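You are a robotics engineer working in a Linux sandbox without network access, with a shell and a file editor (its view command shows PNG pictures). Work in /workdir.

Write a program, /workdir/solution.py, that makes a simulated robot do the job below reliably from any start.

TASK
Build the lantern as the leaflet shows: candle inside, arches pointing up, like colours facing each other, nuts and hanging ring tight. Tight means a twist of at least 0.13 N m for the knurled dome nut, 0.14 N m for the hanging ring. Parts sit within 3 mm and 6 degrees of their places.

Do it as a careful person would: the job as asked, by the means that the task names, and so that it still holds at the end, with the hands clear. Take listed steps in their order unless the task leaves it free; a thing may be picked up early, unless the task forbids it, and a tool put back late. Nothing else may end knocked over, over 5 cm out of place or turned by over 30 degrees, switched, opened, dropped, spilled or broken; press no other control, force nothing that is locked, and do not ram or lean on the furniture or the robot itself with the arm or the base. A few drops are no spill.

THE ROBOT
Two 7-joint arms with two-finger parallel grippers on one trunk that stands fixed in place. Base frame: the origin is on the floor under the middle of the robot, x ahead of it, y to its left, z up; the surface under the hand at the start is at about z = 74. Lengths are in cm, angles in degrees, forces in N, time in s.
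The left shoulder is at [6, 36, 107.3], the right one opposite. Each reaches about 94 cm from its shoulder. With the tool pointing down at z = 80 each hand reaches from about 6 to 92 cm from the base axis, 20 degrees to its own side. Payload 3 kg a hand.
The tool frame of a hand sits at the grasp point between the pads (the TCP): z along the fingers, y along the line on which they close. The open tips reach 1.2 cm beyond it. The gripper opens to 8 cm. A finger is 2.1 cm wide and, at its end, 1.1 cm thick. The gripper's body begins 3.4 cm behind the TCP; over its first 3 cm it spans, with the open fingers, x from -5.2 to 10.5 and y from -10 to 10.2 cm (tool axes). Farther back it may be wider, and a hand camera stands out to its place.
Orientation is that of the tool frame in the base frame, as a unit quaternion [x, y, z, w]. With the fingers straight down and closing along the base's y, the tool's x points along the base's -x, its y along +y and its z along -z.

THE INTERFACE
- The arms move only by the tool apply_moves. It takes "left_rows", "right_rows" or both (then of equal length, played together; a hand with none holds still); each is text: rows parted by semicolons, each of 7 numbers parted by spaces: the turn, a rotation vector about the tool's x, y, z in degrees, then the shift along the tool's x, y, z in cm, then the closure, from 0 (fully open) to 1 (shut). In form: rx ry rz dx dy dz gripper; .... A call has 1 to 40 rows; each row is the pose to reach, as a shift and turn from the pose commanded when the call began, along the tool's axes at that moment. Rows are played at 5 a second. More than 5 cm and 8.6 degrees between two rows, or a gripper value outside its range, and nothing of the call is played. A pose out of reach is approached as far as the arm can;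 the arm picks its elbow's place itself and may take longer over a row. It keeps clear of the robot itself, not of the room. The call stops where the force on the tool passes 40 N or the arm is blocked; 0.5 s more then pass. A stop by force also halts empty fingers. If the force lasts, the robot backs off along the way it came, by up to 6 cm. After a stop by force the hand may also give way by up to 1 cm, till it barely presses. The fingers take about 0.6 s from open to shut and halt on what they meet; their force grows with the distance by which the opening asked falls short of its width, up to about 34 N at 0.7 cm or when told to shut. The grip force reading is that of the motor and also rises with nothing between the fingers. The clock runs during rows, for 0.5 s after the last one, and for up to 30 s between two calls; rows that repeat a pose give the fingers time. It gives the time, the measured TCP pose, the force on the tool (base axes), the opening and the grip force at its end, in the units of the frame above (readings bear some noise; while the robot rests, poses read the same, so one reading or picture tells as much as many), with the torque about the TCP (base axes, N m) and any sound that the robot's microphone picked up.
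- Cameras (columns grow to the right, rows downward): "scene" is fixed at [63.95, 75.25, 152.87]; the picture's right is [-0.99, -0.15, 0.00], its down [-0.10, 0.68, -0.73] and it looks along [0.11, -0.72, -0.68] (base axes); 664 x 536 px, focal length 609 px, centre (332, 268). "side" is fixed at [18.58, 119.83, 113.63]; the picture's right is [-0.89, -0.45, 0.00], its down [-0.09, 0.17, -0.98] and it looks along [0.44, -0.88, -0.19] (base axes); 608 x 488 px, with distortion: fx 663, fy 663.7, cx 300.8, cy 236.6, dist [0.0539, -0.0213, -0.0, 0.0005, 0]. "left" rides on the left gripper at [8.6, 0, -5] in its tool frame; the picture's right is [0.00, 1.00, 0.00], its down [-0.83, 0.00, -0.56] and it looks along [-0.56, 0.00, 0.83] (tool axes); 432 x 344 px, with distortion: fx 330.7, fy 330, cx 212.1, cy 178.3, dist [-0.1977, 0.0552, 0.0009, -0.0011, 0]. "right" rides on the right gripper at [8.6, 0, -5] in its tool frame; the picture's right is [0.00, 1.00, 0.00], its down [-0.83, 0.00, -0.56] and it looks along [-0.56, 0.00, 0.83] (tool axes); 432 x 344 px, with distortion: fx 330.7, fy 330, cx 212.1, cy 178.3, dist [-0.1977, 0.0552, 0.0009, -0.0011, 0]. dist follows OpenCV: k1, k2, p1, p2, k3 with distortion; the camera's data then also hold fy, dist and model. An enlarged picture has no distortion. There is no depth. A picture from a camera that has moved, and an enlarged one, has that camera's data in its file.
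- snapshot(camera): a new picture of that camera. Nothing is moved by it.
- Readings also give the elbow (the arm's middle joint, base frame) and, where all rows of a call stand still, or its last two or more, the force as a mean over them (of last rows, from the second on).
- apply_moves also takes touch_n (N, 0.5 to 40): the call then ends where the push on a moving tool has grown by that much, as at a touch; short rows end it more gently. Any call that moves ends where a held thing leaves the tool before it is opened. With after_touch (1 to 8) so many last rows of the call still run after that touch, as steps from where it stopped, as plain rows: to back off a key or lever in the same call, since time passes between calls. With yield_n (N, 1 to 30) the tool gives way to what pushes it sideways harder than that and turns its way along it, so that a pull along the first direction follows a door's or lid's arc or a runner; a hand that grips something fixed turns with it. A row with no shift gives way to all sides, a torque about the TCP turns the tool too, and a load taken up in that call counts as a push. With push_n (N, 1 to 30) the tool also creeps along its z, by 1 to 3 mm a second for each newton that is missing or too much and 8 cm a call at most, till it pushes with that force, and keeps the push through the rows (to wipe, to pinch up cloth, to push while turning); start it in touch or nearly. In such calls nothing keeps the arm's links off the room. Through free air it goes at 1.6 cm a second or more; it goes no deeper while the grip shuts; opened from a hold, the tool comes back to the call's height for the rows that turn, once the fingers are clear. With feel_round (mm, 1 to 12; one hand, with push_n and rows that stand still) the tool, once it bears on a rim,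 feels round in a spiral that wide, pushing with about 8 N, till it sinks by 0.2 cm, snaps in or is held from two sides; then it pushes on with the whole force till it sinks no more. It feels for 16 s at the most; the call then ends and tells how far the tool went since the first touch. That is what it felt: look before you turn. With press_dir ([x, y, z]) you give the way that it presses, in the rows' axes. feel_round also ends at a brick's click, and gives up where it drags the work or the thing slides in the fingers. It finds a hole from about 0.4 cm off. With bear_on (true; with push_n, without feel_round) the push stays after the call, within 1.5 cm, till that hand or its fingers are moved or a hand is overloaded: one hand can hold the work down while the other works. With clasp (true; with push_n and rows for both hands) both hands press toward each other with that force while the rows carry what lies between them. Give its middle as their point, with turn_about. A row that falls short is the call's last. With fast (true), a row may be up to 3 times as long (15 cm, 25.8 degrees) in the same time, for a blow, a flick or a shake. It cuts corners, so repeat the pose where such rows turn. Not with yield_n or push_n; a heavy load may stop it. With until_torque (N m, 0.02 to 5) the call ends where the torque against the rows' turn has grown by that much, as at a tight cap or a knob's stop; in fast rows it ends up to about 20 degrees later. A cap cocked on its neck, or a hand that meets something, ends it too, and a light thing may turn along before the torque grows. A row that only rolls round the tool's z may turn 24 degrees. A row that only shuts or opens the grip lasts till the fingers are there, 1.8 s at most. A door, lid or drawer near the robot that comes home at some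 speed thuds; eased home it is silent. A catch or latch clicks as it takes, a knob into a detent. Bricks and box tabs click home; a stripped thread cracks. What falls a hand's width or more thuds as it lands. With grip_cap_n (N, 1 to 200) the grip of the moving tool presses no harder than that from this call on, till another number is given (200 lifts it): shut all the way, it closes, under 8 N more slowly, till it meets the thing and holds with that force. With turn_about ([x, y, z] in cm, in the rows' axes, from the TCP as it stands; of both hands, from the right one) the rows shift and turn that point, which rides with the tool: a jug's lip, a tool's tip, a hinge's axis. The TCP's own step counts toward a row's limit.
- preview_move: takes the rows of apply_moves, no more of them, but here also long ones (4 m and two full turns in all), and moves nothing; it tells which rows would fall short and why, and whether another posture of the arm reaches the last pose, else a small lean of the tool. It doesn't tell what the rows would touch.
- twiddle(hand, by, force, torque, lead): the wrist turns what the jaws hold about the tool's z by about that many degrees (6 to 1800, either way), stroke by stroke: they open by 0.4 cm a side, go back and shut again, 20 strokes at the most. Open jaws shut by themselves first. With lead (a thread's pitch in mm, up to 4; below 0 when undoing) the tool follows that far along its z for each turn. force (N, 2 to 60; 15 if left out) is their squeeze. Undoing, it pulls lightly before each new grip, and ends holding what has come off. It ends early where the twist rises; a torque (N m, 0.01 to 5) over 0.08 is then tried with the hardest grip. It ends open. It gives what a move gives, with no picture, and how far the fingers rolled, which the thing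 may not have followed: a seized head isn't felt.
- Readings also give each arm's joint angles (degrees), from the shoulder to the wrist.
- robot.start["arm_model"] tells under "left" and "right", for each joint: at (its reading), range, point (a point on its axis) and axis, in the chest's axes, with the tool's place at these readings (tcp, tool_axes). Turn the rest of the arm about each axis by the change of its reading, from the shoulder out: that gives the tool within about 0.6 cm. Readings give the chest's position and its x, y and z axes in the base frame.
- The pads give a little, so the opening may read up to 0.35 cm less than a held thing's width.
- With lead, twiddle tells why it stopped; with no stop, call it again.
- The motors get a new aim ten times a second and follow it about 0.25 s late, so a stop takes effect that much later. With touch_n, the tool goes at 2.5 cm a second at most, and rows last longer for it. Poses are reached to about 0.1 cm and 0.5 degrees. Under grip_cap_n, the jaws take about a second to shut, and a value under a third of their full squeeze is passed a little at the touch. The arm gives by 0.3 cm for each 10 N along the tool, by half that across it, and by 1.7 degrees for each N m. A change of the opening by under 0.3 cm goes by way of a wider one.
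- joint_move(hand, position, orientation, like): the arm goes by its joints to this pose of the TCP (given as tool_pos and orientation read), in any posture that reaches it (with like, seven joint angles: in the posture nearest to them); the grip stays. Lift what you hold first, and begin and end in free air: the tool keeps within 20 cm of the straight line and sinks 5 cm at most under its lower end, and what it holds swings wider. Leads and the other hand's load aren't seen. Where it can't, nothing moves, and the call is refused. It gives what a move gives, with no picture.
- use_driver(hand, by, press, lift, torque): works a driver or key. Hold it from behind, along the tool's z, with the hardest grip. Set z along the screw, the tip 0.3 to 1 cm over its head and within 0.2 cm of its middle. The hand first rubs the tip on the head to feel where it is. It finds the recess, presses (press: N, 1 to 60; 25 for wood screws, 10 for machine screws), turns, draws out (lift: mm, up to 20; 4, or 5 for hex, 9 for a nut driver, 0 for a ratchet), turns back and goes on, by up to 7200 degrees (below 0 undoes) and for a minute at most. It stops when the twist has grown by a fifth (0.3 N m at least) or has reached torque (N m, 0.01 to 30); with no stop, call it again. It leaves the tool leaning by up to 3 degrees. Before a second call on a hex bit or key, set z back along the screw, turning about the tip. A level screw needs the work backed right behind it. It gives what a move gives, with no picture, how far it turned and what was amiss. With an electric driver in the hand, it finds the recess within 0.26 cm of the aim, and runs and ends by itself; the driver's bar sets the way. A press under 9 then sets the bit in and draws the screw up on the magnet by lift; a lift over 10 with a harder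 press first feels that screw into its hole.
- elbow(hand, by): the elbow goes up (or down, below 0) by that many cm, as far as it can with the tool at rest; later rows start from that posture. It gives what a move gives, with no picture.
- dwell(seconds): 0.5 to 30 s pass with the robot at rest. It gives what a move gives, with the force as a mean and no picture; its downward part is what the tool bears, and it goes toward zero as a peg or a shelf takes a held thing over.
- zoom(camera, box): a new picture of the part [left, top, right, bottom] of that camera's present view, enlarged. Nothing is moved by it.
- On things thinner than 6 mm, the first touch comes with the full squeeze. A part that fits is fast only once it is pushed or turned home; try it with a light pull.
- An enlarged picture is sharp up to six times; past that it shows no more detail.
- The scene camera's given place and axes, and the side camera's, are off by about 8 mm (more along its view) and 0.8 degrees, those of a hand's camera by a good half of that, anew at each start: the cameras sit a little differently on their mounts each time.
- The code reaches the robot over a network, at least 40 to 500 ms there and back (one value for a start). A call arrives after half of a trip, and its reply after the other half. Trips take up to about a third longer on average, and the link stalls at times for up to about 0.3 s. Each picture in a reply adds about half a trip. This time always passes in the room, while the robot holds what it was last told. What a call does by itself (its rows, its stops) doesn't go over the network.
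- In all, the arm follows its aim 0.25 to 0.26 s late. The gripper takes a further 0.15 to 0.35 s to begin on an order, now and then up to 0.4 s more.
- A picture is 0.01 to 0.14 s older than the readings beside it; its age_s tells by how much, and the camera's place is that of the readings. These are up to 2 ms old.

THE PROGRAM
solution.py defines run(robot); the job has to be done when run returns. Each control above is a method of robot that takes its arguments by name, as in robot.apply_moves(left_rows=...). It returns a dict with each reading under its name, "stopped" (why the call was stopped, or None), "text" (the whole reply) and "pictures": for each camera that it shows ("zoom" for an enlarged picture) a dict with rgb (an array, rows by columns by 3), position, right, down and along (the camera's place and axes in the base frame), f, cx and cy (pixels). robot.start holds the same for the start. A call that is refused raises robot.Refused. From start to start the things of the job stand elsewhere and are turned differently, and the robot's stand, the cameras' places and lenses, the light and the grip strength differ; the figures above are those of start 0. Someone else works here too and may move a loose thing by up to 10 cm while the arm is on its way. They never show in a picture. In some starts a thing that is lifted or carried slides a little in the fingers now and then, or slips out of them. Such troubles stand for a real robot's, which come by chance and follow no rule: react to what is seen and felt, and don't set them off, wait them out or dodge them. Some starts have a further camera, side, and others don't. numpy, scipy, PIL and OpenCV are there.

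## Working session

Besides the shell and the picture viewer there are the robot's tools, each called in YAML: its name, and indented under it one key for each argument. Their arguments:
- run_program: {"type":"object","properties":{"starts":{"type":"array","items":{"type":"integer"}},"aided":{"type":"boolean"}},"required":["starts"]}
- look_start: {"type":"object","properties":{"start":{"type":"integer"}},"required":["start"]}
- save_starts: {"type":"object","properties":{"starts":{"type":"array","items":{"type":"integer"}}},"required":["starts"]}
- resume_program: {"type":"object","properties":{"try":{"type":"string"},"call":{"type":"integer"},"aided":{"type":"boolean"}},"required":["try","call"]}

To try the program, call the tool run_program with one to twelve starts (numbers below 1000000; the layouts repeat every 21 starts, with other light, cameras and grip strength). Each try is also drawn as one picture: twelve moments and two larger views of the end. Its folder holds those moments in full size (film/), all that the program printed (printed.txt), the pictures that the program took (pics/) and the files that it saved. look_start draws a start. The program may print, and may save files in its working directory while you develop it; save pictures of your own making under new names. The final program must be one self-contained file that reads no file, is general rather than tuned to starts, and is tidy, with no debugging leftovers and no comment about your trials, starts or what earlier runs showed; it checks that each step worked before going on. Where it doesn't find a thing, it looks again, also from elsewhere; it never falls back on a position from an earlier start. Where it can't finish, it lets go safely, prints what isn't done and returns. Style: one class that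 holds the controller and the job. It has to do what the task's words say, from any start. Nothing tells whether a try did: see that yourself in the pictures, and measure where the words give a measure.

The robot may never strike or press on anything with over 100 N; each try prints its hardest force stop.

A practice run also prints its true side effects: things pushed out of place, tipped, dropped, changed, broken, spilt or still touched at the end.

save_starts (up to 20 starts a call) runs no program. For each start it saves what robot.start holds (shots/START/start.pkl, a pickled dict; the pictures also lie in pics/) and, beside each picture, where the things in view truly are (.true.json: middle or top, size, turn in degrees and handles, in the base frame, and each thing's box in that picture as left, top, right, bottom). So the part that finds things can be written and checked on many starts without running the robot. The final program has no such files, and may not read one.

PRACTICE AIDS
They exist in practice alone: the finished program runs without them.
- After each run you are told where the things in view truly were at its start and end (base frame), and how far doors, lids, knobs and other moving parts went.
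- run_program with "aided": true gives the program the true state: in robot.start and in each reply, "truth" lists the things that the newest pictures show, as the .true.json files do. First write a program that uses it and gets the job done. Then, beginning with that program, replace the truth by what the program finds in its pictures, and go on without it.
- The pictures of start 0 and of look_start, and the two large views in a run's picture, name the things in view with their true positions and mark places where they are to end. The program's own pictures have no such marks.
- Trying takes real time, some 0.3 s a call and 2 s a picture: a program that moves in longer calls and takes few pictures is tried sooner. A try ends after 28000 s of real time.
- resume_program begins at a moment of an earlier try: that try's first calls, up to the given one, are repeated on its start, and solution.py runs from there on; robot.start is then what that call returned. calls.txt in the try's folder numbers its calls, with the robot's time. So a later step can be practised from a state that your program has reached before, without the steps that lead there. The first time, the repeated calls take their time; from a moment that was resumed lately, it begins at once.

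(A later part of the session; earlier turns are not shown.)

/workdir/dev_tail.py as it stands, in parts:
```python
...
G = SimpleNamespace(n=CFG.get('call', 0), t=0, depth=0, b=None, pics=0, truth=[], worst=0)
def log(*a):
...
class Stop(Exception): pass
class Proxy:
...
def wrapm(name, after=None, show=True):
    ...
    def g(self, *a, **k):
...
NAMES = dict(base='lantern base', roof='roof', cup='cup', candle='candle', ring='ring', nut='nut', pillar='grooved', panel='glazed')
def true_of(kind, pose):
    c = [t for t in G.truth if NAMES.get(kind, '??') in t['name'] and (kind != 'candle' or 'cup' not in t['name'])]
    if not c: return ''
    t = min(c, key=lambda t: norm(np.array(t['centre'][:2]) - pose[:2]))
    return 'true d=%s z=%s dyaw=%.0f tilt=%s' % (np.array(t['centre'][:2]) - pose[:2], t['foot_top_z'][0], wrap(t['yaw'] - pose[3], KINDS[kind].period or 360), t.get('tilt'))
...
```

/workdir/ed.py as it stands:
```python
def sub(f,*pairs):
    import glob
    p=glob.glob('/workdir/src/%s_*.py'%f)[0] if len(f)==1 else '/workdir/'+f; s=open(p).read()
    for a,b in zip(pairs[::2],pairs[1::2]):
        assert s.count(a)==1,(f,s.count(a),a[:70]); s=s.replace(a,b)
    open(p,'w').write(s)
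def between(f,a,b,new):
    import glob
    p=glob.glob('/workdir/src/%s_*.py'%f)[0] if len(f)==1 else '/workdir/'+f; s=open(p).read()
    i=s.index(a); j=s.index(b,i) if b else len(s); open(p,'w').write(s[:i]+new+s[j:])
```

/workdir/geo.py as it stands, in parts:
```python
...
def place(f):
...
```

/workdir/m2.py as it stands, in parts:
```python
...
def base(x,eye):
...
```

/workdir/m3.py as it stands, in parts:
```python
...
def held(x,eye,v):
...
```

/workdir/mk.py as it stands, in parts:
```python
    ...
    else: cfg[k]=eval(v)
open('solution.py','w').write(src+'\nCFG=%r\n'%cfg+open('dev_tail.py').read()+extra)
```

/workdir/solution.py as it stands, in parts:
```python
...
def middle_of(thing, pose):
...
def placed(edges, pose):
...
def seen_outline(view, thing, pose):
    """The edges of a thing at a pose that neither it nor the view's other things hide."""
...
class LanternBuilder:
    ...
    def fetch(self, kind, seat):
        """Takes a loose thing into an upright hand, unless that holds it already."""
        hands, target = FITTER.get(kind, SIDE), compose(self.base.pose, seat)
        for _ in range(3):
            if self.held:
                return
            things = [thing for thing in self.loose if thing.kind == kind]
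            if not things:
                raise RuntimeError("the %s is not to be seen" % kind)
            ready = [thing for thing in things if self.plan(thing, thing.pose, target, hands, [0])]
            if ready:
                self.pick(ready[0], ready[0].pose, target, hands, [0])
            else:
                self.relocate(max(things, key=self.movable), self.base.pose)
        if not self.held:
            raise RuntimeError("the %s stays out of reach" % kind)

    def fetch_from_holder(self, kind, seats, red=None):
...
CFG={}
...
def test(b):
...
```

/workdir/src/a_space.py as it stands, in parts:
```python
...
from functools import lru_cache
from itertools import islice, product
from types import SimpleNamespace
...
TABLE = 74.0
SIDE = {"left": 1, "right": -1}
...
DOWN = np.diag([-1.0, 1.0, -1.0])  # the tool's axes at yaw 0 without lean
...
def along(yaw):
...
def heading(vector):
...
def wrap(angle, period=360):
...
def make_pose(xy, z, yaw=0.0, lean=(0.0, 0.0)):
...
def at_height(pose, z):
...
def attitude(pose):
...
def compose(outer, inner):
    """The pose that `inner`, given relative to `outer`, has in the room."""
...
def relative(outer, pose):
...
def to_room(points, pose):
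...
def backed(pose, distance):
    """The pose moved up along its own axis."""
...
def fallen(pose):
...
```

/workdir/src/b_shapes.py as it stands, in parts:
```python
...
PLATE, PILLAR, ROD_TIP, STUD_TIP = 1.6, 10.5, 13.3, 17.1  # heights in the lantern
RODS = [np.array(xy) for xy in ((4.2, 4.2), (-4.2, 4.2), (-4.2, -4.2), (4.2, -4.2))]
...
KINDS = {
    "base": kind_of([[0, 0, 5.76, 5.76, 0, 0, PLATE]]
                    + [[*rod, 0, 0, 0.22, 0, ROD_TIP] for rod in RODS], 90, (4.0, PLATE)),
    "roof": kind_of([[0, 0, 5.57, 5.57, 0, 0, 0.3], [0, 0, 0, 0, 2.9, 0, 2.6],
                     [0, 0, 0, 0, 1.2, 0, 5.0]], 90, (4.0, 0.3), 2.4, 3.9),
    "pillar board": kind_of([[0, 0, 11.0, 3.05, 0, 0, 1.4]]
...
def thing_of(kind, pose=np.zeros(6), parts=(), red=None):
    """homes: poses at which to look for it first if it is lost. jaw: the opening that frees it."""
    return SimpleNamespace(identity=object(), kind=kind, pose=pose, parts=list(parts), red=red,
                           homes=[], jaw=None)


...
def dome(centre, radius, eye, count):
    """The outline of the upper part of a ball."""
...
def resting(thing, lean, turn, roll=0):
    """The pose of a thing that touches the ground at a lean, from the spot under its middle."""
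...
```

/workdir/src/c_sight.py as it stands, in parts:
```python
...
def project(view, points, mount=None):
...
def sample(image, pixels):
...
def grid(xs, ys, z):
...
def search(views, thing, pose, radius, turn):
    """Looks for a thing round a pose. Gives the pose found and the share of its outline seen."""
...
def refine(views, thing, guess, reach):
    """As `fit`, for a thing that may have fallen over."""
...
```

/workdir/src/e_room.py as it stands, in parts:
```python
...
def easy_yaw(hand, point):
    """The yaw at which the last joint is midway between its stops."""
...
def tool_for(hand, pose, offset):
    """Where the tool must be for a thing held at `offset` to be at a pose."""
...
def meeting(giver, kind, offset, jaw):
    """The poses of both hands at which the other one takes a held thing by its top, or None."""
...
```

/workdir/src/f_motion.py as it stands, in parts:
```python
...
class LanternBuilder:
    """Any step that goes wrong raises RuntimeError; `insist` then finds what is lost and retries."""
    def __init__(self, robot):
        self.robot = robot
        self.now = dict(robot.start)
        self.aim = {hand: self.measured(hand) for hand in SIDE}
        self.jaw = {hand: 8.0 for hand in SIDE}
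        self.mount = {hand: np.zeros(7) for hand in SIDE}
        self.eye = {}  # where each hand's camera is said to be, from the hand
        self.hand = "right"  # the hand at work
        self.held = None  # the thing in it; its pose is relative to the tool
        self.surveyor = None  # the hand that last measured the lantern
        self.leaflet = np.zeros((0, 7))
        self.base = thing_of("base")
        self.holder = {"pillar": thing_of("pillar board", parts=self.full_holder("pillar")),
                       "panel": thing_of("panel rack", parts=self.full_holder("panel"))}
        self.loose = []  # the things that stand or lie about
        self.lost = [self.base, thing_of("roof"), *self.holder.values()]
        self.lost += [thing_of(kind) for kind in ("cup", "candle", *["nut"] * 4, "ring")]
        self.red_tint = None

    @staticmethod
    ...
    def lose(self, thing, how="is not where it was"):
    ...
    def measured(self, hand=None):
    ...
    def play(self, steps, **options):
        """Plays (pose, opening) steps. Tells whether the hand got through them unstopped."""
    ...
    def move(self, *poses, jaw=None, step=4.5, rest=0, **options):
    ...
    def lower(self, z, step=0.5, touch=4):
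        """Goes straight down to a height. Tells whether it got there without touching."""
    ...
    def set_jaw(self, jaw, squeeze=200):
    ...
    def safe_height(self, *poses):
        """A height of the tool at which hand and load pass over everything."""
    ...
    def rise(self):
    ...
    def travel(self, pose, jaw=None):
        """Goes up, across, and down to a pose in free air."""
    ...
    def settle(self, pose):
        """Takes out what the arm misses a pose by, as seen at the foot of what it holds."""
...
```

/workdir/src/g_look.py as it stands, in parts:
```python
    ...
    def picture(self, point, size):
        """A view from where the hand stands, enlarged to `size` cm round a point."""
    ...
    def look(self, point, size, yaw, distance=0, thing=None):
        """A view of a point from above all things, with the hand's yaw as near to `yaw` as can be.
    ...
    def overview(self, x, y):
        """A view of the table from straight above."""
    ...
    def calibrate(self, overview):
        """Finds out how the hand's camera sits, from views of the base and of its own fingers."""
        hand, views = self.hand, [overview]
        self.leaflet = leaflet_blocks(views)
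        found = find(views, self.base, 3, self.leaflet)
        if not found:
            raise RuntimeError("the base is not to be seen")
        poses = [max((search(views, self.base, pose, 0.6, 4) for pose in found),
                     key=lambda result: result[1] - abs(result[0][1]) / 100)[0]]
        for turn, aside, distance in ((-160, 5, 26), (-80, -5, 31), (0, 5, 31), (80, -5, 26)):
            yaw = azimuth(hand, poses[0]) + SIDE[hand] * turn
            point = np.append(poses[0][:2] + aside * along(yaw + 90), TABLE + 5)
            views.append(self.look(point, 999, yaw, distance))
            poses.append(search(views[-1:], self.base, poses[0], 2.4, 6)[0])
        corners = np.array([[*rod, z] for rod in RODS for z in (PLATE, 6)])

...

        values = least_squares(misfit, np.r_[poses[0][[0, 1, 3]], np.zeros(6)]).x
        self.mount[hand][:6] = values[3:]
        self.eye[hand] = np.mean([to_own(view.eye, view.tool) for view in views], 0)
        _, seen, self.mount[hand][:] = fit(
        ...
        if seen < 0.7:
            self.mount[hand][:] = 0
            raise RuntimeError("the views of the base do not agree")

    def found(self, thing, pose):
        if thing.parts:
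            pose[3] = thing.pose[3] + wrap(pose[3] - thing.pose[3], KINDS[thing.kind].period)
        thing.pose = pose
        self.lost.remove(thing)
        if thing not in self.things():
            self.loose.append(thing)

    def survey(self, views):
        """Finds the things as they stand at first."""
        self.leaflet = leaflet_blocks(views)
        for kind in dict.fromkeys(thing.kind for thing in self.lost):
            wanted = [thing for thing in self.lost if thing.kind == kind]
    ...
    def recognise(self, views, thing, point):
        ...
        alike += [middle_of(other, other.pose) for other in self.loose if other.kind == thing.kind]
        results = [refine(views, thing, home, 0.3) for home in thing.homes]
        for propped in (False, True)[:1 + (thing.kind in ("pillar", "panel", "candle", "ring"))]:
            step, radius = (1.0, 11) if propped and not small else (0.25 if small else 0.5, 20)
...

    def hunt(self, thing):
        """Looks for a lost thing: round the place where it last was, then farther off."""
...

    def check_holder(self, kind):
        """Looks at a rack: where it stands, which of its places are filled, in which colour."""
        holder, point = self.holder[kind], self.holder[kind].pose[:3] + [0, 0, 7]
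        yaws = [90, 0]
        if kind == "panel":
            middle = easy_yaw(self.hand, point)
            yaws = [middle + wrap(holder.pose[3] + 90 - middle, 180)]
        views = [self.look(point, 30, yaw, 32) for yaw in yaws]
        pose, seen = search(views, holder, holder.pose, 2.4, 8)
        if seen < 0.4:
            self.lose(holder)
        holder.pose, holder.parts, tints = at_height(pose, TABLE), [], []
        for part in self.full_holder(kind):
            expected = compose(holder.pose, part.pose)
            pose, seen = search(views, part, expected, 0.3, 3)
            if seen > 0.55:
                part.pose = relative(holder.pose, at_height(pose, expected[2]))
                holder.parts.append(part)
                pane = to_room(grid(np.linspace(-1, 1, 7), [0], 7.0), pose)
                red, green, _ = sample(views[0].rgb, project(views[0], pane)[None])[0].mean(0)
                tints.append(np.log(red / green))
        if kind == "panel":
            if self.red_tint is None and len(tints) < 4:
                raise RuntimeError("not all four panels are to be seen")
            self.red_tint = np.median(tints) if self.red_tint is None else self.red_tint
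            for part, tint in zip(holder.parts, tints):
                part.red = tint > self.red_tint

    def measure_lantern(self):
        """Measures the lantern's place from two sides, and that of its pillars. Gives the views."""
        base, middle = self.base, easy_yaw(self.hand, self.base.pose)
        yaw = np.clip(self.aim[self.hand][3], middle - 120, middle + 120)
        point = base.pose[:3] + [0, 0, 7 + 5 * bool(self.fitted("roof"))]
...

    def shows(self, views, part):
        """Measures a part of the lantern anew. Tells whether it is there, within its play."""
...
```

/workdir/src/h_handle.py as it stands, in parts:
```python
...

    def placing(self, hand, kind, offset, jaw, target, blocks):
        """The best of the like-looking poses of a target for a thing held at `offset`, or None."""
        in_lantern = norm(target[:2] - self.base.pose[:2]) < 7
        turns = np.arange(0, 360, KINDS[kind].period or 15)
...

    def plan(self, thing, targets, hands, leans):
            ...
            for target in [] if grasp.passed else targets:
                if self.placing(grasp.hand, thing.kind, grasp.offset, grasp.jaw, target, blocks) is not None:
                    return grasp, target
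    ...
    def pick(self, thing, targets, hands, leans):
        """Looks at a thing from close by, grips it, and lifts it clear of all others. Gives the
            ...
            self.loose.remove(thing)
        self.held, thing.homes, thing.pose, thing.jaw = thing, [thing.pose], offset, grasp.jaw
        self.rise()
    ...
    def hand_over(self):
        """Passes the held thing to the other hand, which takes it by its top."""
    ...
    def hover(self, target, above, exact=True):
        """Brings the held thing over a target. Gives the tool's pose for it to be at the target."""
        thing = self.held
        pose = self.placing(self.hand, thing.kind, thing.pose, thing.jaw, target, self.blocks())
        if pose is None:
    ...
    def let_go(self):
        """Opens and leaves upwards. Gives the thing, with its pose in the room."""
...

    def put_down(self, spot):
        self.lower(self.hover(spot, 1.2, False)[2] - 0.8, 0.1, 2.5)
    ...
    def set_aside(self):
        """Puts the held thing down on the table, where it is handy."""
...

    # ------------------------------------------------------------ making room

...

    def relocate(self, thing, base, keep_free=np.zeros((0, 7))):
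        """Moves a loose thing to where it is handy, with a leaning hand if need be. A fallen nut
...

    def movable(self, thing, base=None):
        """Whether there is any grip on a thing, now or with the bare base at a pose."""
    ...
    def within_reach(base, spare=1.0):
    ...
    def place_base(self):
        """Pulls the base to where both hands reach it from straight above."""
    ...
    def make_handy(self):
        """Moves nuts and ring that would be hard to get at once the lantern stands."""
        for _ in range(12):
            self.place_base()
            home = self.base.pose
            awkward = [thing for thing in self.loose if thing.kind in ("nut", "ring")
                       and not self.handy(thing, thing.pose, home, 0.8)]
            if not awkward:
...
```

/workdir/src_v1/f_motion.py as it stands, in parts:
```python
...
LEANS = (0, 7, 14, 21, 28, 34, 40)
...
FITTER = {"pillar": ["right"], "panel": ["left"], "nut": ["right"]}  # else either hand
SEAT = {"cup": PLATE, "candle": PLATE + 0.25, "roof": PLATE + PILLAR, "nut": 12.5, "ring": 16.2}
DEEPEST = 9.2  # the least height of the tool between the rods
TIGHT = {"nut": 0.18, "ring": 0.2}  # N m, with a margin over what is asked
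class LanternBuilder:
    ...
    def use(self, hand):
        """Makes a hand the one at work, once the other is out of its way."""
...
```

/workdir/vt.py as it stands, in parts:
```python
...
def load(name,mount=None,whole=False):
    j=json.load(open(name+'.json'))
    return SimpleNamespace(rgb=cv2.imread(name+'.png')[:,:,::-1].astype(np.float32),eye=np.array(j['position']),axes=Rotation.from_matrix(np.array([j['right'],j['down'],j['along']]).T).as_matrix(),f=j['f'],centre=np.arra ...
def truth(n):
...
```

```bash
cd /workdir; cat > src/i_job.py <<'EOF'

    # ------------------------------------------------------------ fitting the parts

    def fitted(self, kind):
        return [part for part in self.base.parts if part.kind == kind]

    def free_seats(self, kind, seats):
        """Those of the seats that are still empty, the nearest to the robot first."""
        free = [seat for seat in seats
                if all(norm(part.pose[:2] - seat[:2]) > 2 for part in self.fitted(kind))]
        return sorted(free, key=lambda seat: compose(self.base.pose, seat)[0])

    def know_lantern(self):
        if self.surveyor != self.hand:
            self.measure_lantern()

    def take(self, kind, red, targets):
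        """Picks up the most awkward thing of a kind, or first moves it to a better place."""
        hands, leans = FITTER.get(kind, SIDE), LEANS if kind in self.holder else [0]
        things = [thing for thing in self.loose if (thing.kind, thing.red) == (kind, red)]
        if not things and kind in self.holder:
            self.use(hands[0])
            self.know_lantern()
            things = [part for part in self.check_holder(kind) if part.red == red]
        if not things:
            raise RuntimeError("there is no %s to be had" % kind)
        options = []
        for thing in things:
            own_hands = SIDE if fallen(thing.pose) or kind == "panel" and thing in self.loose else hands
            plan = not (fallen(thing.pose) and kind == "nut") and self.plan(thing, targets, own_hands, leans)
            options += [(round(norm(plan[0].tool[4:])), plan[0].hand, thing)] if plan else []
        if options:
            _, hand, thing = max(options, key=lambda option: option[0])
            self.use(hand)
            if not fallen(thing.pose):
                self.know_lantern()
            self.pick(thing, targets, [hand], leans)
        else:
            self.relocate(max(things, key=self.movable), self.base.pose)

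    def fetch(self, kind, seats, red=None):
        """Gets a thing into a hand that can bring it to one of the seats. Gives that seat."""
        for _ in range(8):
            thing, targets = self.held, [compose(self.base.pose, seat) for seat in seats]
            if not thing:
                self.take(kind, red, targets)
                continue
            ready = thing.kind == kind and (kind in self.holder or norm(thing.pose[4:]) < 8)
            if ready and (kind != "roof" or self.surveyor == self.hand):  # it hides the lantern
                for seat, target in zip(seats, targets):
                    if self.placing(self.hand, thing, thing.pose, thing.jaw, target) is not None:
                        thing.seat = seat
                        self.know_lantern()
                        return seat
            if thing.kind not in ("nut", "roof") and meeting(self.hand, thing.kind, thing.pose, thing.jaw):
                self.hand_over()
            else:
                self.set_aside()
        raise RuntimeError("the %s cannot be brought to its place" % kind)

    def feel_way_in(self):
        down = (attitude(self.aim[self.hand]) @ DOWN).T @ [0, 0, -1]
        self.play([(self.aim[self.hand], 0)] * 3, push_n=5, feel_round=3, press_dir=list(down))

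    def slide_in(self, seat, depth):
        """Lowers the held thing the last `depth` cm onto its seat, and leaves it there."""
        end = self.hover(compose(self.base.pose, seat), depth + 0.5)[2]
        if not self.lower(end + depth - 0.8, 0.1, 2.5):
            self.feel_way_in()
        if end + 1 < self.measured()[2] < end + depth - 0.5:
            self.lower(end + 0.5, 0.4, 7)
        for force in (3.5, 8):
            if self.measured()[2] > end + min(depth - 0.5, 1.2):
                raise RuntimeError("the %s does not go in" % self.held.kind)
            if self.lower(end - 0.6, 0.1, force):
                raise RuntimeError("the %s does not meet its seat" % self.held.kind)
            if self.measured()[2] < end + 0.3:
                break
        self.confirm(self.let_go())

    def confirm(self, thing):
        """Counts a thing in once it is seen to sit on its seat."""
        thing.pose = thing.seat
        if thing not in self.base.parts:
            self.base.parts.append(thing)
        if not any(self.shows(self.measure_lantern(), thing) for _ in range(2)):
            self.base.parts.remove(thing)
            thing.pose = compose(self.base.pose, thing.seat)
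            self.lose(thing, "is not in its place")

    def fit_inside(self, kind):
        """Cup and candle are let go as deep as the hand gets between the rods."""
        if not self.held:
            self.place_base()
        self.fetch(kind, [make_pose((0, 0), SEAT[kind])])
        tool = self.hover(at_height(self.base.pose, TABLE + DEEPEST + self.held.pose[2]), 8)
        pose, seen = search([self.picture(self.base.pose, 26)], self.base, self.base.pose, 0.3, 2)
        if seen < 0.15:
            raise RuntimeError("the base has been moved")
        if not self.lower(tool[2], 1.5):
            raise RuntimeError("the %s met something on its way down" % kind)
        self.settle(tool)
        self.confirm(self.let_go())

    def fit_pillar(self):
        seats = self.free_seats("pillar", [make_pose(rod, PLATE) for rod in RODS])
        self.slide_in(self.fetch("pillar", seats), ROD_TIP - PLATE)

    def fit_panel(self, red):
        """A panel goes midway between its two pillars, wherever their play has let them stand."""
        sides = [make_pose(4.2 * along(yaw), PLATE, yaw + 90) for yaw in ((0, 180) if red else (90, 270))]
        side = self.fetch("panel", self.free_seats("panel", sides), red)
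        one, other = (part.pose[:2] for part in self.fitted("pillar") if norm(part.pose[:2] - side[:2]) < 5)
        yaw = side[3] + wrap(heading(other - one) - side[3], 180)
        self.slide_in(make_pose((one + other) / 2, PLATE, yaw), PILLAR)

    def fit_roof(self):
        self.slide_in(self.fetch("roof", [make_pose((0, 0), SEAT["roof"])]), ROD_TIP - SEAT["roof"])

    # ------------------------------------------------------------ screwing

    def turn(self, axis, *legs, rate=22, **options):
        """Rolls the upright hand round an axis. A leg is an opening, then a yaw and a height."""
        steps, start = [], make_pose(axis, *self.aim[self.hand][2:4])
        for jaw, yaw, z in legs:
            end = make_pose(axis, z, yaw)
            count = max(1, int(np.ceil(abs(yaw - start[3]) / rate)))
            steps += [(pose, jaw) for pose in np.linspace(start, end, count + 1)]
            start = end
        return self.play(steps, **options)

    def start_thread(self, tip):
        """Sets the held nut or ring on the tip of its thread and gives it a first turn."""
        thing = self.held
        top = self.hover(compose(self.base.pose, at_height(thing.seat, tip)), 0.5)[2]
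        touched = not self.lower(top - 0.75, 0.05, 2.5)
        if touched and self.measured()[2] > top - 0.17:
            self.feel_way_in()
        if not touched or self.measured()[2] > top - 0.17:
            raise RuntimeError("the %s does not find its thread" % thing.kind)
        foot = compose(self.aim[self.hand], thing.pose)
        self.move(tool_for(self.hand, foot - [0, 0, 0, 40, 0, 0], thing.pose), touch_n=8)
        self.held, thing.pose, thing.fast = None, relative(self.base.pose, foot), False
        self.base.parts.append(thing)

    def on_thread(self, kind, seats, tip):
        """Gives a nut or ring that is started on its thread, and its axis, with the hand at it."""
        if all(part.fast for part in self.fitted(kind)):
            self.fetch(kind, seats)
            self.start_thread(tip)
            thing = self.base.parts[-1]
        else:
            thing = self.base.parts[-1]
            self.know_lantern()
            thing.pose = thing.seat
            tool = tool_for(self.hand, compose(self.base.pose, thing.seat), thing.offset)
            self.travel(at_height(tool, self.safe_height(tool)), jaw=thing.jaw)
            if not self.lower(tool[2] + 0.4):
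                raise RuntimeError("the hand does not get at the %s" % kind)
        return thing, compose(self.base.pose, thing.pose)

    def check_hold(self, thing, least):
        if self.now[self.hand + "_width"] < least:
            self.set_jaw(thing.jaw)
            self.base.parts.remove(thing)
            thing.pose, thing.fast = compose(self.base.pose, thing.seat), True
            self.lose(thing, "has come off its thread")

    def fit_nut(self):
        """Runs a nut down with a grip so light that it slips at the end, then tightens it.
        The strokes stay on the side away from the roof's dome."""
        seats = self.free_seats("nut", [make_pose(rod, SEAT["nut"], heading(rod)) for rod in RODS])
        nut, axis = self.on_thread("nut", seats, ROD_TIP)
        middle = self.base.pose[3] + nut.seat[3]
        middle += 180 * round((self.aim[self.hand][3] - middle) / 180)
        low = TABLE + SEAT["nut"] + 1.35
        for z in np.linspace(low + 0.5, low + 0.1, 22):
            if not self.turn(axis, (2.6, middle + 50, z), (0, middle - 50, z - 0.02), grip_cap_n=12):
                raise RuntimeError("the hand was stopped at the nut")
            self.check_hold(nut, 1.2)
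        for _ in range(12):
            self.turn(axis, (2.6, middle + 35, low))
            self.set_jaw(0)
            nut.fast = not self.turn(axis, (0, middle - 35, low), rate=3, until_torque=TIGHT["nut"])
            if nut.fast:
                break
        self.finish_screwing(nut)

    def fit_ring(self):
        """Turns the ring by half turns until it meets the roof, then tightens it."""
        ring, axis = self.on_thread("ring", [make_pose((0, 0), SEAT["ring"])], STUD_TIP)
        start, z = easy_yaw(self.hand, axis) + 120, self.aim[self.hand][2]
        start -= (start - self.aim[self.hand][3]) % 180
        for _ in range(24):
            self.turn(axis, (ring.jaw, start, z))
            z -= 0.04
            if not self.turn(axis, (0, start - 176, z), rate=12, grip_cap_n=10, until_torque=0.08):
                break
            self.check_hold(ring, 0.2)
        for _ in range(4):
            yaw = self.aim[self.hand][3]
            if yaw < start - 130:
                yaw += 180
                self.turn(axis, (ring.jaw, yaw, z))
            self.set_jaw(0)
            ring.fast = not self.turn(axis, (0, yaw - 55, z), rate=1.5, until_torque=TIGHT["ring"])
            if ring.fast:
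                break
        ring.seat[3] = self.measured()[3] - self.base.pose[3]
        self.finish_screwing(ring)

    def finish_screwing(self, thing):
        self.set_jaw(thing.jaw)
        self.rise()
        if not thing.fast:
            raise RuntimeError("the %s does not get tight" % thing.kind)
        self.confirm(thing)

    # ------------------------------------------------------------ the job

    def calibrated(self):
        return all(mount.any() for mount in self.mount.values())

    def begin(self):
        """Calibrates both hand cameras and surveys the table, from other places if need be."""
        for shift in (0, 3, -3):
            views = []
            for hand in SIDE:
                self.use(hand)
                views.append(self.overview(70 - shift, 18.5 + 1.5 * SIDE[hand] + 2 * shift))
                if not self.mount[hand].any():
                    self.calibrate(views[-1])
            if self.calibrated():
                self.survey(views)
            if not self.lost:
                return
        raise RuntimeError("not all things are to be seen")

    def recover(self):
        self.rise()
        self.surveyor = None
        while self.lost and self.calibrated():
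            self.hunt(self.lost[0])

    def insist(self, step, *arguments):
        """Does a step, or else finds out how things are now and tries again. Tells if it is done."""
        before = sum(part.fast for part in self.base.parts)
        for attempt in range(8):
            try:
                if attempt:
                    self.recover()
                if sum(part.fast for part in self.base.parts) == before:
                    step(*arguments)
                return True
            except (RuntimeError, self.robot.Refused) as trouble:
                print("Trouble: %s." % trouble)
        return False

    def steps(self):
        return ([("find the parts", self.begin), ("seat the cup", self.fit_inside, "cup"),
                 ("put the candle in", self.fit_inside, "candle"),
                 ("lay out the small parts", self.make_handy)]
                + [("fit a pillar", self.fit_pillar)] * 4
                + [("fit a red panel", self.fit_panel, True)] * 2
                + [("fit a green panel", self.fit_panel, False)] * 2
                + [("put the roof on", self.fit_roof)] + [("tighten a nut", self.fit_nut)] * 4
                + [("tighten the ring", self.fit_ring)])

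    def withdraw(self):
        """Puts down what the hand may still hold, and takes the hand away."""
        for action in (self.rise, lambda: self.held and self.set_aside(), self.park):
            try:
                action()
            except (RuntimeError, self.robot.Refused) as trouble:
                print("Trouble: %s." % trouble)

    def build(self):
        steps = self.steps()
        while steps and self.insist(*steps[0][1:]):
            steps.pop(0)
        self.withdraw()
        print("Not done: %s." % ", ".join(step[0] for step in steps) if steps else "The lantern is built.")


def run(robot):
    LanternBuilder(robot).build()
EOF
python3 - <<'EOF'
from ed import *
sub('b','''    """homes: poses at which to look for it first if it is lost. jaw: the opening that frees it."""
    return SimpleNamespace(identity=object(), kind=kind, pose=pose, parts=list(parts), red=red,
                           homes=[], jaw=None)''','''    """home, seat: where it was taken from, and where in the lantern it is meant to go.
    jaw: the opening that frees it. fast: False while it is loose on its thread."""
    return SimpleNamespace(identity=object(), kind=kind, pose=pose, parts=list(parts), red=red,
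                           home=None, seat=None, jaw=None, fast=True)''')
# ---- g
sub('g','''        thing.pose = pose
        self.lost.remove(thing)
        if thing not in self.things():
            self.loose.append(thing)
''','''        thing.pose = pose
        self.lost.remove(thing)
        if (thing.seat is not None and not fallen(pose)
                and norm(relative(self.base.pose, pose)[:3] - thing.seat[:3]) < 0.3):
            thing.pose = thing.seat
            self.base.parts.append(thing)
        elif thing not in self.things():
            self.loose.append(thing)
''',
'''        results = [refine(views, thing, home, 0.3) for home in thing.homes]
''','''        homes = [thing.home, None if thing.seat is None else compose(self.base.pose, thing.seat)]
        results = [refine(views, thing, home, 0.3) for home in homes if home is not None]
''',
'''            self.mount[hand][:] = 0
            raise RuntimeError("the views of the base do not agree")
''','''            self.mount[hand][:] = 0
''',
'''        if not found:
            raise RuntimeError("the base is not to be seen")
''','''        if not found:
            return
''',
'''from views of the base and of its own fingers."""''','''from views of the base and of its own fingers.
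        If these do not agree, the mount stays unknown."""''')
between('g','    def check_holder','    def measure_lantern','''    def check_holder(self, kind):
        """Looks at a rack and at the parts that are left in it. Gives them as they stand."""
        holder, point = self.holder[kind], self.holder[kind].pose[:3] + [0, 0, 7]
        yaws = [90, 0]
        if kind == "panel":
            middle = easy_yaw(self.hand, point)
            yaws = [middle + wrap(holder.pose[3] + 90 - middle, 180)]
        views = [self.look(point, 30, yaw, 32) for yaw in yaws]
        pose, seen = search(views, holder, holder.pose, 2.4, 8)
        if seen < 0.4:
            self.lose(holder)
        holder.pose, things, tints = at_height(pose, TABLE), [], []
        for part in holder.parts:
            expected = compose(holder.pose, part.pose)
            pose, seen = search(views, part, expected, 0.5, 3)
            things.append(thing_of(kind, at_height(pose, expected[2]), red=part.red))
            if seen < 0.55:
                things[-1].pose = things[-1].home = expected
                self.lost.append(things[-1])
            pane = to_room(grid(np.linspace(-1, 1, 7), [0], 7.0), things[-1].pose)
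            red, green, _ = sample(views[0].rgb, project(views[0], pane)[None])[0].mean(0)
            tints.append(np.log(red / green))
        for part, thing, tint in zip(list(holder.parts), things, tints):
            if kind == "panel" and part.red is None:
                part.red = thing.red = tint > np.median(tints)
            if thing in self.lost:
                holder.parts.remove(part)
        if self.lost:
            raise RuntimeError("a %s is not in its rack" % kind)
        return things

''')
sub('f','''        self.red_tint = None
''','')
# ---- h
sub('h','''    def placing(self, hand, kind, offset, jaw, target, blocks):
        """The best of the like-looking poses of a target for a thing held at `offset`, or None."""
''','''    def placing(self, hand, thing, offset, jaw, target, blocks=None):
        """The best of the like-looking poses of a target for a thing held at `offset`, or None."""
        kind, blocks = thing.kind, self.blocks() if blocks is None else blocks
''',
'self.placing(grasp.hand, thing.kind, grasp.offset, grasp.jaw, target, blocks)','self.placing(grasp.hand, thing, grasp.offset, grasp.jaw, target, blocks)',
'self.placing(self.hand, thing.kind, thing.pose, thing.jaw, target, self.blocks())','self.placing(self.hand, thing, thing.pose, thing.jaw, target)',
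'self.held, thing.homes, thing.pose, thing.jaw = thing, [thing.pose], offset, grasp.jaw','self.held, thing.home, thing.pose, thing.jaw = thing, thing.pose, offset, grasp.jaw')
between('h','    def put_down','    # ------------------------------------------------------------ making room','''    def set_aside(self, spots=()):
        """Puts the held thing down at the first of the spots that it gets to, else where it can."""
        thing = self.held
        others = self.resting_places(thing_of(thing.kind, self.foot()), self.base.pose, norm(thing.pose[4:]) > 41)
        for spot in chain(spots, chain.from_iterable(others)):
            if self.placing(self.hand, thing, thing.pose, thing.jaw, spot) is not None:
                self.lower(self.hover(spot, 1.2, False)[2] - 0.8, 0.1, 2.5)
                self.loose.append(thing)
                self.let_go()
                if norm(spot[4:]) < 45:
                    thing.pose = make_pose(thing.pose, TABLE, thing.pose[3])
                return
        raise RuntimeError("there is no room to put the %s down" % thing.kind)

''')
between('h','    def relocate','    def movable','''    def resting_places(self, thing, base, lying, keep_free=np.zeros((0, 7))):
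        """Lists of poses in which to put a thing down, the best list first. A lying nut is stood
        on its rim, from where it rights itself; or else laid with its top towards the robot."""
        spots = list(islice(self.spots(thing, base, keep_free), 60))
        yield spots[:0 if lying and thing.kind == "nut" else None]
        for lean, turns in ((20, range(0, 360, 45)), (88, (0, 45, -45))) * (thing.kind == "nut"):
            yield [np.r_[spot[:3], 0, 0, 0] + resting(thing, lean, turn) for spot in spots[::4] for turn in turns]

    def relocate(self, thing, base, keep_free=np.zeros((0, 7))):
        """Moves a loose thing to where it is handy, with a leaning hand if need be."""
        for targets in self.resting_places(thing, base, fallen(thing.pose), keep_free):
            if targets and self.plan(thing, targets, SIDE, LEANS):
                spot = self.pick(thing, targets, SIDE, LEANS)
                if spot is not None:
                    self.set_aside([spot] + targets)
                return
        raise RuntimeError("the %s cannot be brought within easy reach" % thing.kind)

''')
sub('h','''        for _ in range(12):
            self.place_base()
''','''        for _ in range(12):
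            if self.held:
                self.set_aside()
            self.place_base()
''')
sub('a','import islice, product','import chain, islice, product')
sub('i','''        if not self.held:
            self.place_base()
''','''        if self.held and not (self.held.kind == kind and self.within_reach(self.base.pose, 0)):
            self.set_aside()
        self.place_base()
''',
'''            tool = tool_for(self.hand, compose(self.base.pose, thing.seat), thing.offset)
''','''            tool = backed(compose(self.base.pose, thing.seat), KINDS[kind].grip)
            tool[3] = easy_yaw(self.hand, tool) + wrap(tool[3] - easy_yaw(self.hand, tool), 180)
''')
EOF
```

```text
(no output)
```

```bash
cd /workdir; python3 - <<'EOF'
from ed import *
sub('i','''            own_hands = SIDE if fallen(thing.pose) or kind == "panel" and thing in self.loose else hands
            plan = not (fallen(thing.pose) and kind == "nut") and self.plan(thing, targets, own_hands, leans)
''','''            lying = fallen(thing.pose)
            plan = not (lying and kind == "nut") and self.plan(thing, targets, SIDE if lying else hands, leans)
''')
between('dev_tail.py','def true_of',None,'''def truth_near(kind, point):
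    c = [t for t in G.truth if NAMES.get(kind, '??') in t['name'] and (kind != 'candle' or 'cup' not in t['name'])]
    return min(c, key=lambda t: norm(np.array(t['centre']) - point[:3])) if c else None
def true_of(thing, pose):
    mid = middle_of(thing, pose); t = truth_near(thing.kind, mid)
    if not t: return ''
    return 'true d=%s z=%s dyaw=%.0f tilt=%s' % (np.array(t['centre'][:2]) - mid[:2], t['foot_top_z'][0], wrap(t['yaw'] - pose[3], KINDS[thing.kind].period or 360), t.get('tilt'))
def overlay(views, thing, pose, tag):
    ims = []
    for v in views:
        im = v.rgb[:, :, ::-1].astype(np.uint8).copy()
        for p in project(v, placed(seen_outline(v, thing, pose), pose)[:, 0]):
            if abs(p).max() < 1e4: cv2.circle(im, (int(round(p[0])), int(round(p[1]))), 0, (255, 0, 255), -1)
        ims.append(cv2.resize(im, (int(im.shape[1] * 440 / im.shape[0]), 440)) if im.shape[0] != 440 else im)
    cv2.imwrite('o%04d_%s.jpg' % (G.n, tag.replace(' ', '')), np.hstack(ims))
def keep(views, tag, **more):
    pickle.dump(([SimpleNamespace(**dict(vars(v), fields={}, rgb=v.rgb.astype(np.uint8))) for v in views], G.truth, more,
                 {k: v for k, v in G.b.__dict__.items() if k not in ('robot', 'now')}), open('k%04d_%s.pkl' % (G.n, tag), 'wb'))
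_search, _fit = search, fit
def search(views, thing, pose, radius, turn):
    r = _search(views, thing, pose, radius, turn)
    if len(views) > 1 or thing.kind != 'base' or radius < .5:
        log('~', thing.kind, r[0][:4], 'moved', (r[0] - pose)[[0, 1, 3]], 'seen %.2f' % r[1], true_of(thing, r[0]))
        if r[1] < CFG.get('draw', 0.62) or (thing.kind in ('nut', 'ring', 'roof') and r[0][2] > 80):
            overlay(views, thing, r[0], thing.kind)
            if r[0][2] > 80 or r[1] < .5: keep(views, thing.kind.replace(' ', ''), thing=thing, pose=r[0])
    return r
def fit(views, thing, guess, spread, reach=0.25, landmarks=()):
    r = _fit(views, thing, guess, spread, reach, landmarks)
    if landmarks: log('~ mount', r[2], 'seen %.2f' % r[1])
    elif G.b.held is thing: G.heldfits.append((r, views))
    return r
G.heldfits = []
def after_inspect(b, r, *a):
    (pose, seen, _), views = max(G.heldfits, key=lambda x: x[0][1] + 0.05 * x[0][0][2]); G.heldfits = []
    log('~ held', b.held.kind, b.held.pose, 'moved', pose[[0, 1, 2, 4, 5]], 'seen %.2f' % seen, true_of(b.held, b.foot()))
    if seen < CFG.get('draw', 0.62) or a: overlay(views, b.held, pose, 'held' + b.held.kind); keep(views, 'held' + b.held.kind, thing=b.held, pose=pose)
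def after_recognise(b, r, views, thing, point):
    log('~ recognised', thing.kind, r, '' if r is None else true_of(thing, r), truth_near(thing.kind, point))
    keep(views, 'hunt' + thing.kind.replace(' ', ''), thing=thing, point=point, pose=r)
    if r is not None: overlay(views, thing, r, 'hunt' + thing.kind)
def after_turn(b, r, axis, *legs):
    t = truth_near('nut' if len(b.fitted('ring')) == 0 else 'ring', b.measured()) or {}
    base = truth_near('base', b.base.pose) or {}
    log(' turn', r, b.measured()[:4], 'w', b.now[b.hand + '_width'], b.now[b.hand + '_finger_force'], 'F', b.now[b.hand + '_ft_force'], 'T', b.now[b.hand + '_wrist_torque'][2], '|', t.get('centre'), t.get('yaw'), t.get('foot_top_z'), '|', base.get('centre'), base.get('yaw'))
for m in 'fit_inside make_handy fit_pillar fit_panel fit_roof fit_nut fit_ring relocate pull_base hunt feel_way_in set_aside hand_over'.split(): wrapm(m)
wrapm('grip', lambda b, r, thing, g: log(' gripped', r, b.measured(), 'w', b.now[b.hand + '_width'], b.now[b.hand + '_finger_force'], 'offset', g.offset))
wrapm('hover', lambda b, r, target, *a: log(' hover tool', r, 'foot miss', (b.foot() - target)[:3], b.foot()[4:]), False)
wrapm('let_go', lambda b, r: log(' let go', r.kind, r.pose), False)
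wrapm('survey', lambda b, r, v: log(' missing', [t.kind for t in b.lost], 'base', b.base.pose[[0, 1, 3]], *['%s%s' % (t.kind, t.pose[:2]) for t in b.loose]), False)
wrapm('check_holder', lambda b, r, kind: log(' holder', [bool(p.red) for p in r]), False)
wrapm('locate', lambda b, r, thing, yaw: log(' located', thing.kind, thing.pose, true_of(thing, thing.pose)), False)
wrapm('inspect_held', after_inspect, False)
wrapm('recognise', after_recognise, False)
wrapm('turn', after_turn, False)
for m in 'confirm slide_in start_thread pick measure_lantern travel rise look fetch take calibrate recover begin'.split(): wrapm(m, None, False)
_insist = LanternBuilder.insist
def insist(self, step, *a):
    if G.step >= CFG.get('stop', 99): raise Stop('stage end')
    t0 = time.process_time()
    r = _insist(self, step, *a); G.step += 1
    log('== step %d done' % G.step, r, 'cpu %.0f' % (time.process_time() - t0))
    pickle.dump((G.n, {k: v for k, v in self.__dict__.items() if k not in ('robot', 'now')}), open('state%02d.pkl' % G.step, 'wb'))
    return r
LanternBuilder.insist = insist
_steps = LanternBuilder.steps
LanternBuilder.steps = lambda self: _steps(self)[CFG.get('step', 0):]
def run(robot):
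    G.b = b = LanternBuilder(Proxy(robot)); G.step = CFG.get('step', 0)
    if 'state' in CFG: b.__dict__.update(pickle.load(open(CFG['state'], 'rb'))[1])
    try:
        if 'test' in globals(): test(b)
        else: b.build()
    except Stop as e: print(e, 't=%.0f' % G.t, 'calls', G.n)
    except Exception: log(traceback.format_exc()); print(traceback.format_exc()[-600:])
''')
sub('vt.py',"fields={},whole=whole)","fields={},whole=whole,up=np.array([0,0,1]),others=[])")
EOF
python3 mk.py; python3 -c "import solution; print('ok')"; python3 -m pyflakes solution.py 2>&1 | head; python3 -c "
import pickle
s=pickle.load(open('shots/3/start.pkl','rb')); print([k for k in s]); print(s['text'][:600])"
```

```text
ok
python3.13: No module named pyflakes
['stopped', 'text', 'time_s', 'left_tool_pos', 'left_orientation', 'left_ft_force', 'left_wrist_torque', 'left_width', 'left_finger_force', 'left_joint angles', 'left_elbow', 'right_tool_pos', 'right_orientation', 'right_ft_force', 'right_wrist_torque', 'right_width', 'right_finger_force', 'right_joint angles', 'right_elbow', 'chest position', 'chest axes', 'pictures', 'arm_model']
time_s: 0.0
left_tool_pos: [47.76, 70.43, 101.09]
left_orientation: [0.0, 1.0, 0.0, 0.0]
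left_ft_force: [0.2, -0.2, 0.2]
left_wrist_torque: [0.02, 0.01, 0.03]
left_width: 8.02
left_finger_force: 0.1
left_joint angles: [-37.2, 2.7, -2.3, 124.5, 0.1, 52.7, -39.6]
left_elbow: [13.33, 42.2, 138.55]
right_tool_pos: [47.48, -27.22, 98.68]
right_orientation: [0.0, 1.0, 0.0, 0.0]
right_ft_force: [-1.2, -1.0, 0.4]
right_wrist_torque: [0.0, -0.01, 0.01]
right_width: 7.99
right_finger_force: 0.0
right_joint angles: [6.4, -14.4, 5.6, 148.1, 1.9, 46.3, 10.5]
right_elbow: [6.17, -34.85, 140.0]
chest positio
```

```bash
cd /workdir; python3 - <<'EOF'
from vt import *
for t in truth(3): print({k:v for k,v in t.items() if k not in('box',)})
EOF
ls data data/3 | head -60; cat d4.py | head -40
```

```text
{'name': 'lantern base', 'centre': [73.3, 1.6, 80.6], 'size': [11.6, 11.6, 13.3], 'yaw': -88.0, 'tilt': 0, 'foot_top_z': [74.0, 87.3]}
{'name': 'grooved pillar', 'centre': [89.0, -20.2, 80.6], 'size': [1.8, 1.8, 10.5], 'yaw': -125.0, 'tilt': 0, 'foot_top_z': [75.4, 85.9]}
{'name': 'grooved pillar', 'centre': [86.0, -24.5, 80.6], 'size': [1.8, 1.8, 10.5], 'yaw': -125.0, 'tilt': 0, 'foot_top_z': [75.4, 85.9]}
{'name': 'grooved pillar', 'centre': [83.0, -28.7, 80.6], 'size': [1.8, 1.8, 10.5], 'yaw': -125.0, 'tilt': 0, 'foot_top_z': [75.4, 85.9]}
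{'name': 'grooved pillar', 'centre': [80.0, -33.0, 80.6], 'size': [1.8, 1.8, 10.5], 'yaw': -125.0, 'tilt': 0, 'foot_top_z': [75.4, 85.9]}
{'name': 'red glazed panel', 'centre': [81.8, 34.5, 80.0], 'size': [7.3, 0.3, 10.4], 'yaw': 6.0, 'tilt': 0, 'foot_top_z': [74.8, 85.2]}
{'name': 'green glazed panel', 'centre': [82.8, 25.0, 80.0], 'size': [7.3, 0.3, 10.4], 'yaw': 6.0, 'tilt': 0, 'foot_top_z': [74.8, 85.2]}
{'name': 'red glazed panel', 'centre': [82.3, 29.7, 80.0], 'size': [7.3, 0.3, 10.4], 'yaw': 6.0, 'tilt': 0, 'foot_top_z': [74.8, 85.2]}
{'name': 'green glazed panel', 'centre': [83.4, 20.2, 80.0], 'size': [7.3, 0.3, 10.4], 'yaw': 6.0, 'tilt': 0, 'foot_top_z': [74.8, 85.2]}
{'name': 'candle cup', 'centre': [60.5, 2.0, 75.0], 'size': [4.2, 4.2, 2.1], 'yaw': -116.0, 'tilt': 0, 'foot_top_z': [74.0, 76.1]}
{'name': 'candle', 'centre': [82.6, 10.7, 76.5], 'size': [2.7, 2.7, 5.0], 'yaw': -107.0, 'tilt': 0, 'foot_top_z': [74.0, 79.0]}
{'name': 'lantern roof', 'centre': [62.8, -32.8, 76.5], 'size': [11.2, 11.2, 5.0], 'yaw': -105.0, 'tilt': 0, 'foot_top_z': [74.0, 79.0]}
{'name': 'knurled dome nut', 'centre': [75.0, -12.0, 75.0], 'size': [1.8, 1.8, 2.0], 'yaw': -102.0, 'tilt': 0, 'foot_top_z': [74.0, 76.0]}
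{'name': 'knurled dome nut', 'centre': [57.1, -16.2, 75.0], 'size': [1.8, 1.8, 2.0], 'yaw': -101.0, 'tilt': 0, 'foot_top_z': [74.0, 76.0]}
{'name': 'knurled dome nut', 'centre': [80.7, -8.4, 75.0], 'size': [1.8, 1.8, 2.0], 'yaw': -115.0, 'tilt': 0, 'foot_top_z': [74.0, 76.0]}
{'name': 'knurled dome nut', 'centre': [68.8, -20.8, 75.0], 'size': [1.8, 1.8, 2.0], 'yaw': -61.0, 'tilt': 0, 'foot_top_z': [74.0, 76.0]}
data:
0
1
10
11
12
13
14
15
16
17
18
19
2
20
3
4
5
6
7
8
9

data/3:
calls.txt
film
film.png
lC0.json
lC0.png
lC1.json
lC1.png
lC2.json
lC2.png
lC3.json
lC3.png
lS0.json
lS0.png
lS1.json
lS1.png
lS2.json
lS2.png
pics
printed.txt
rC0.json
rC0.png
rC1.json
rC1.png
rC2.json
rC2.png
rC3.json
rC3.png
rS0.json
rS0.png
rS1.json
rS1.png
rS2.json
rS2.png
solution.py
from d2 import *
d='runs/022_start3/'; st=pickle.load(open(d+'state09.pkl','rb'))[1]
h=st['holder']['panel']; print(h.pose,[(p.pose,p.red) for p in h.parts])
ims=[]
for n in ('564','520'):
    v=vs('022_start3',(n,),'left')[0]
    for p in h.parts[::-1][:2]:
        pose=compose(h.pose,p.pose); X,Z=np.meshgrid(np.arange(-4,4,.025),np.arange(11,-.5,-.025))
        e=attitude(pose).T@(v.eye-pose[:3]); P=np.stack([X,0*X+.15*np.sign(e[1]),Z],-1)@attitude(pose).T+pose[:3]
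        im=sample(v.rgb,project(v,P))[:,:,::-1].astype(np.uint8).copy()
        for k in range(-3,4): im[::4,160+40*k]=(255,255,255)
        for k in range(0,11): im[440-40*k,::4]=(255,255,255)
        ims.append(im)
cv2.imwrite('v/m.png',np.hstack(ims))
```

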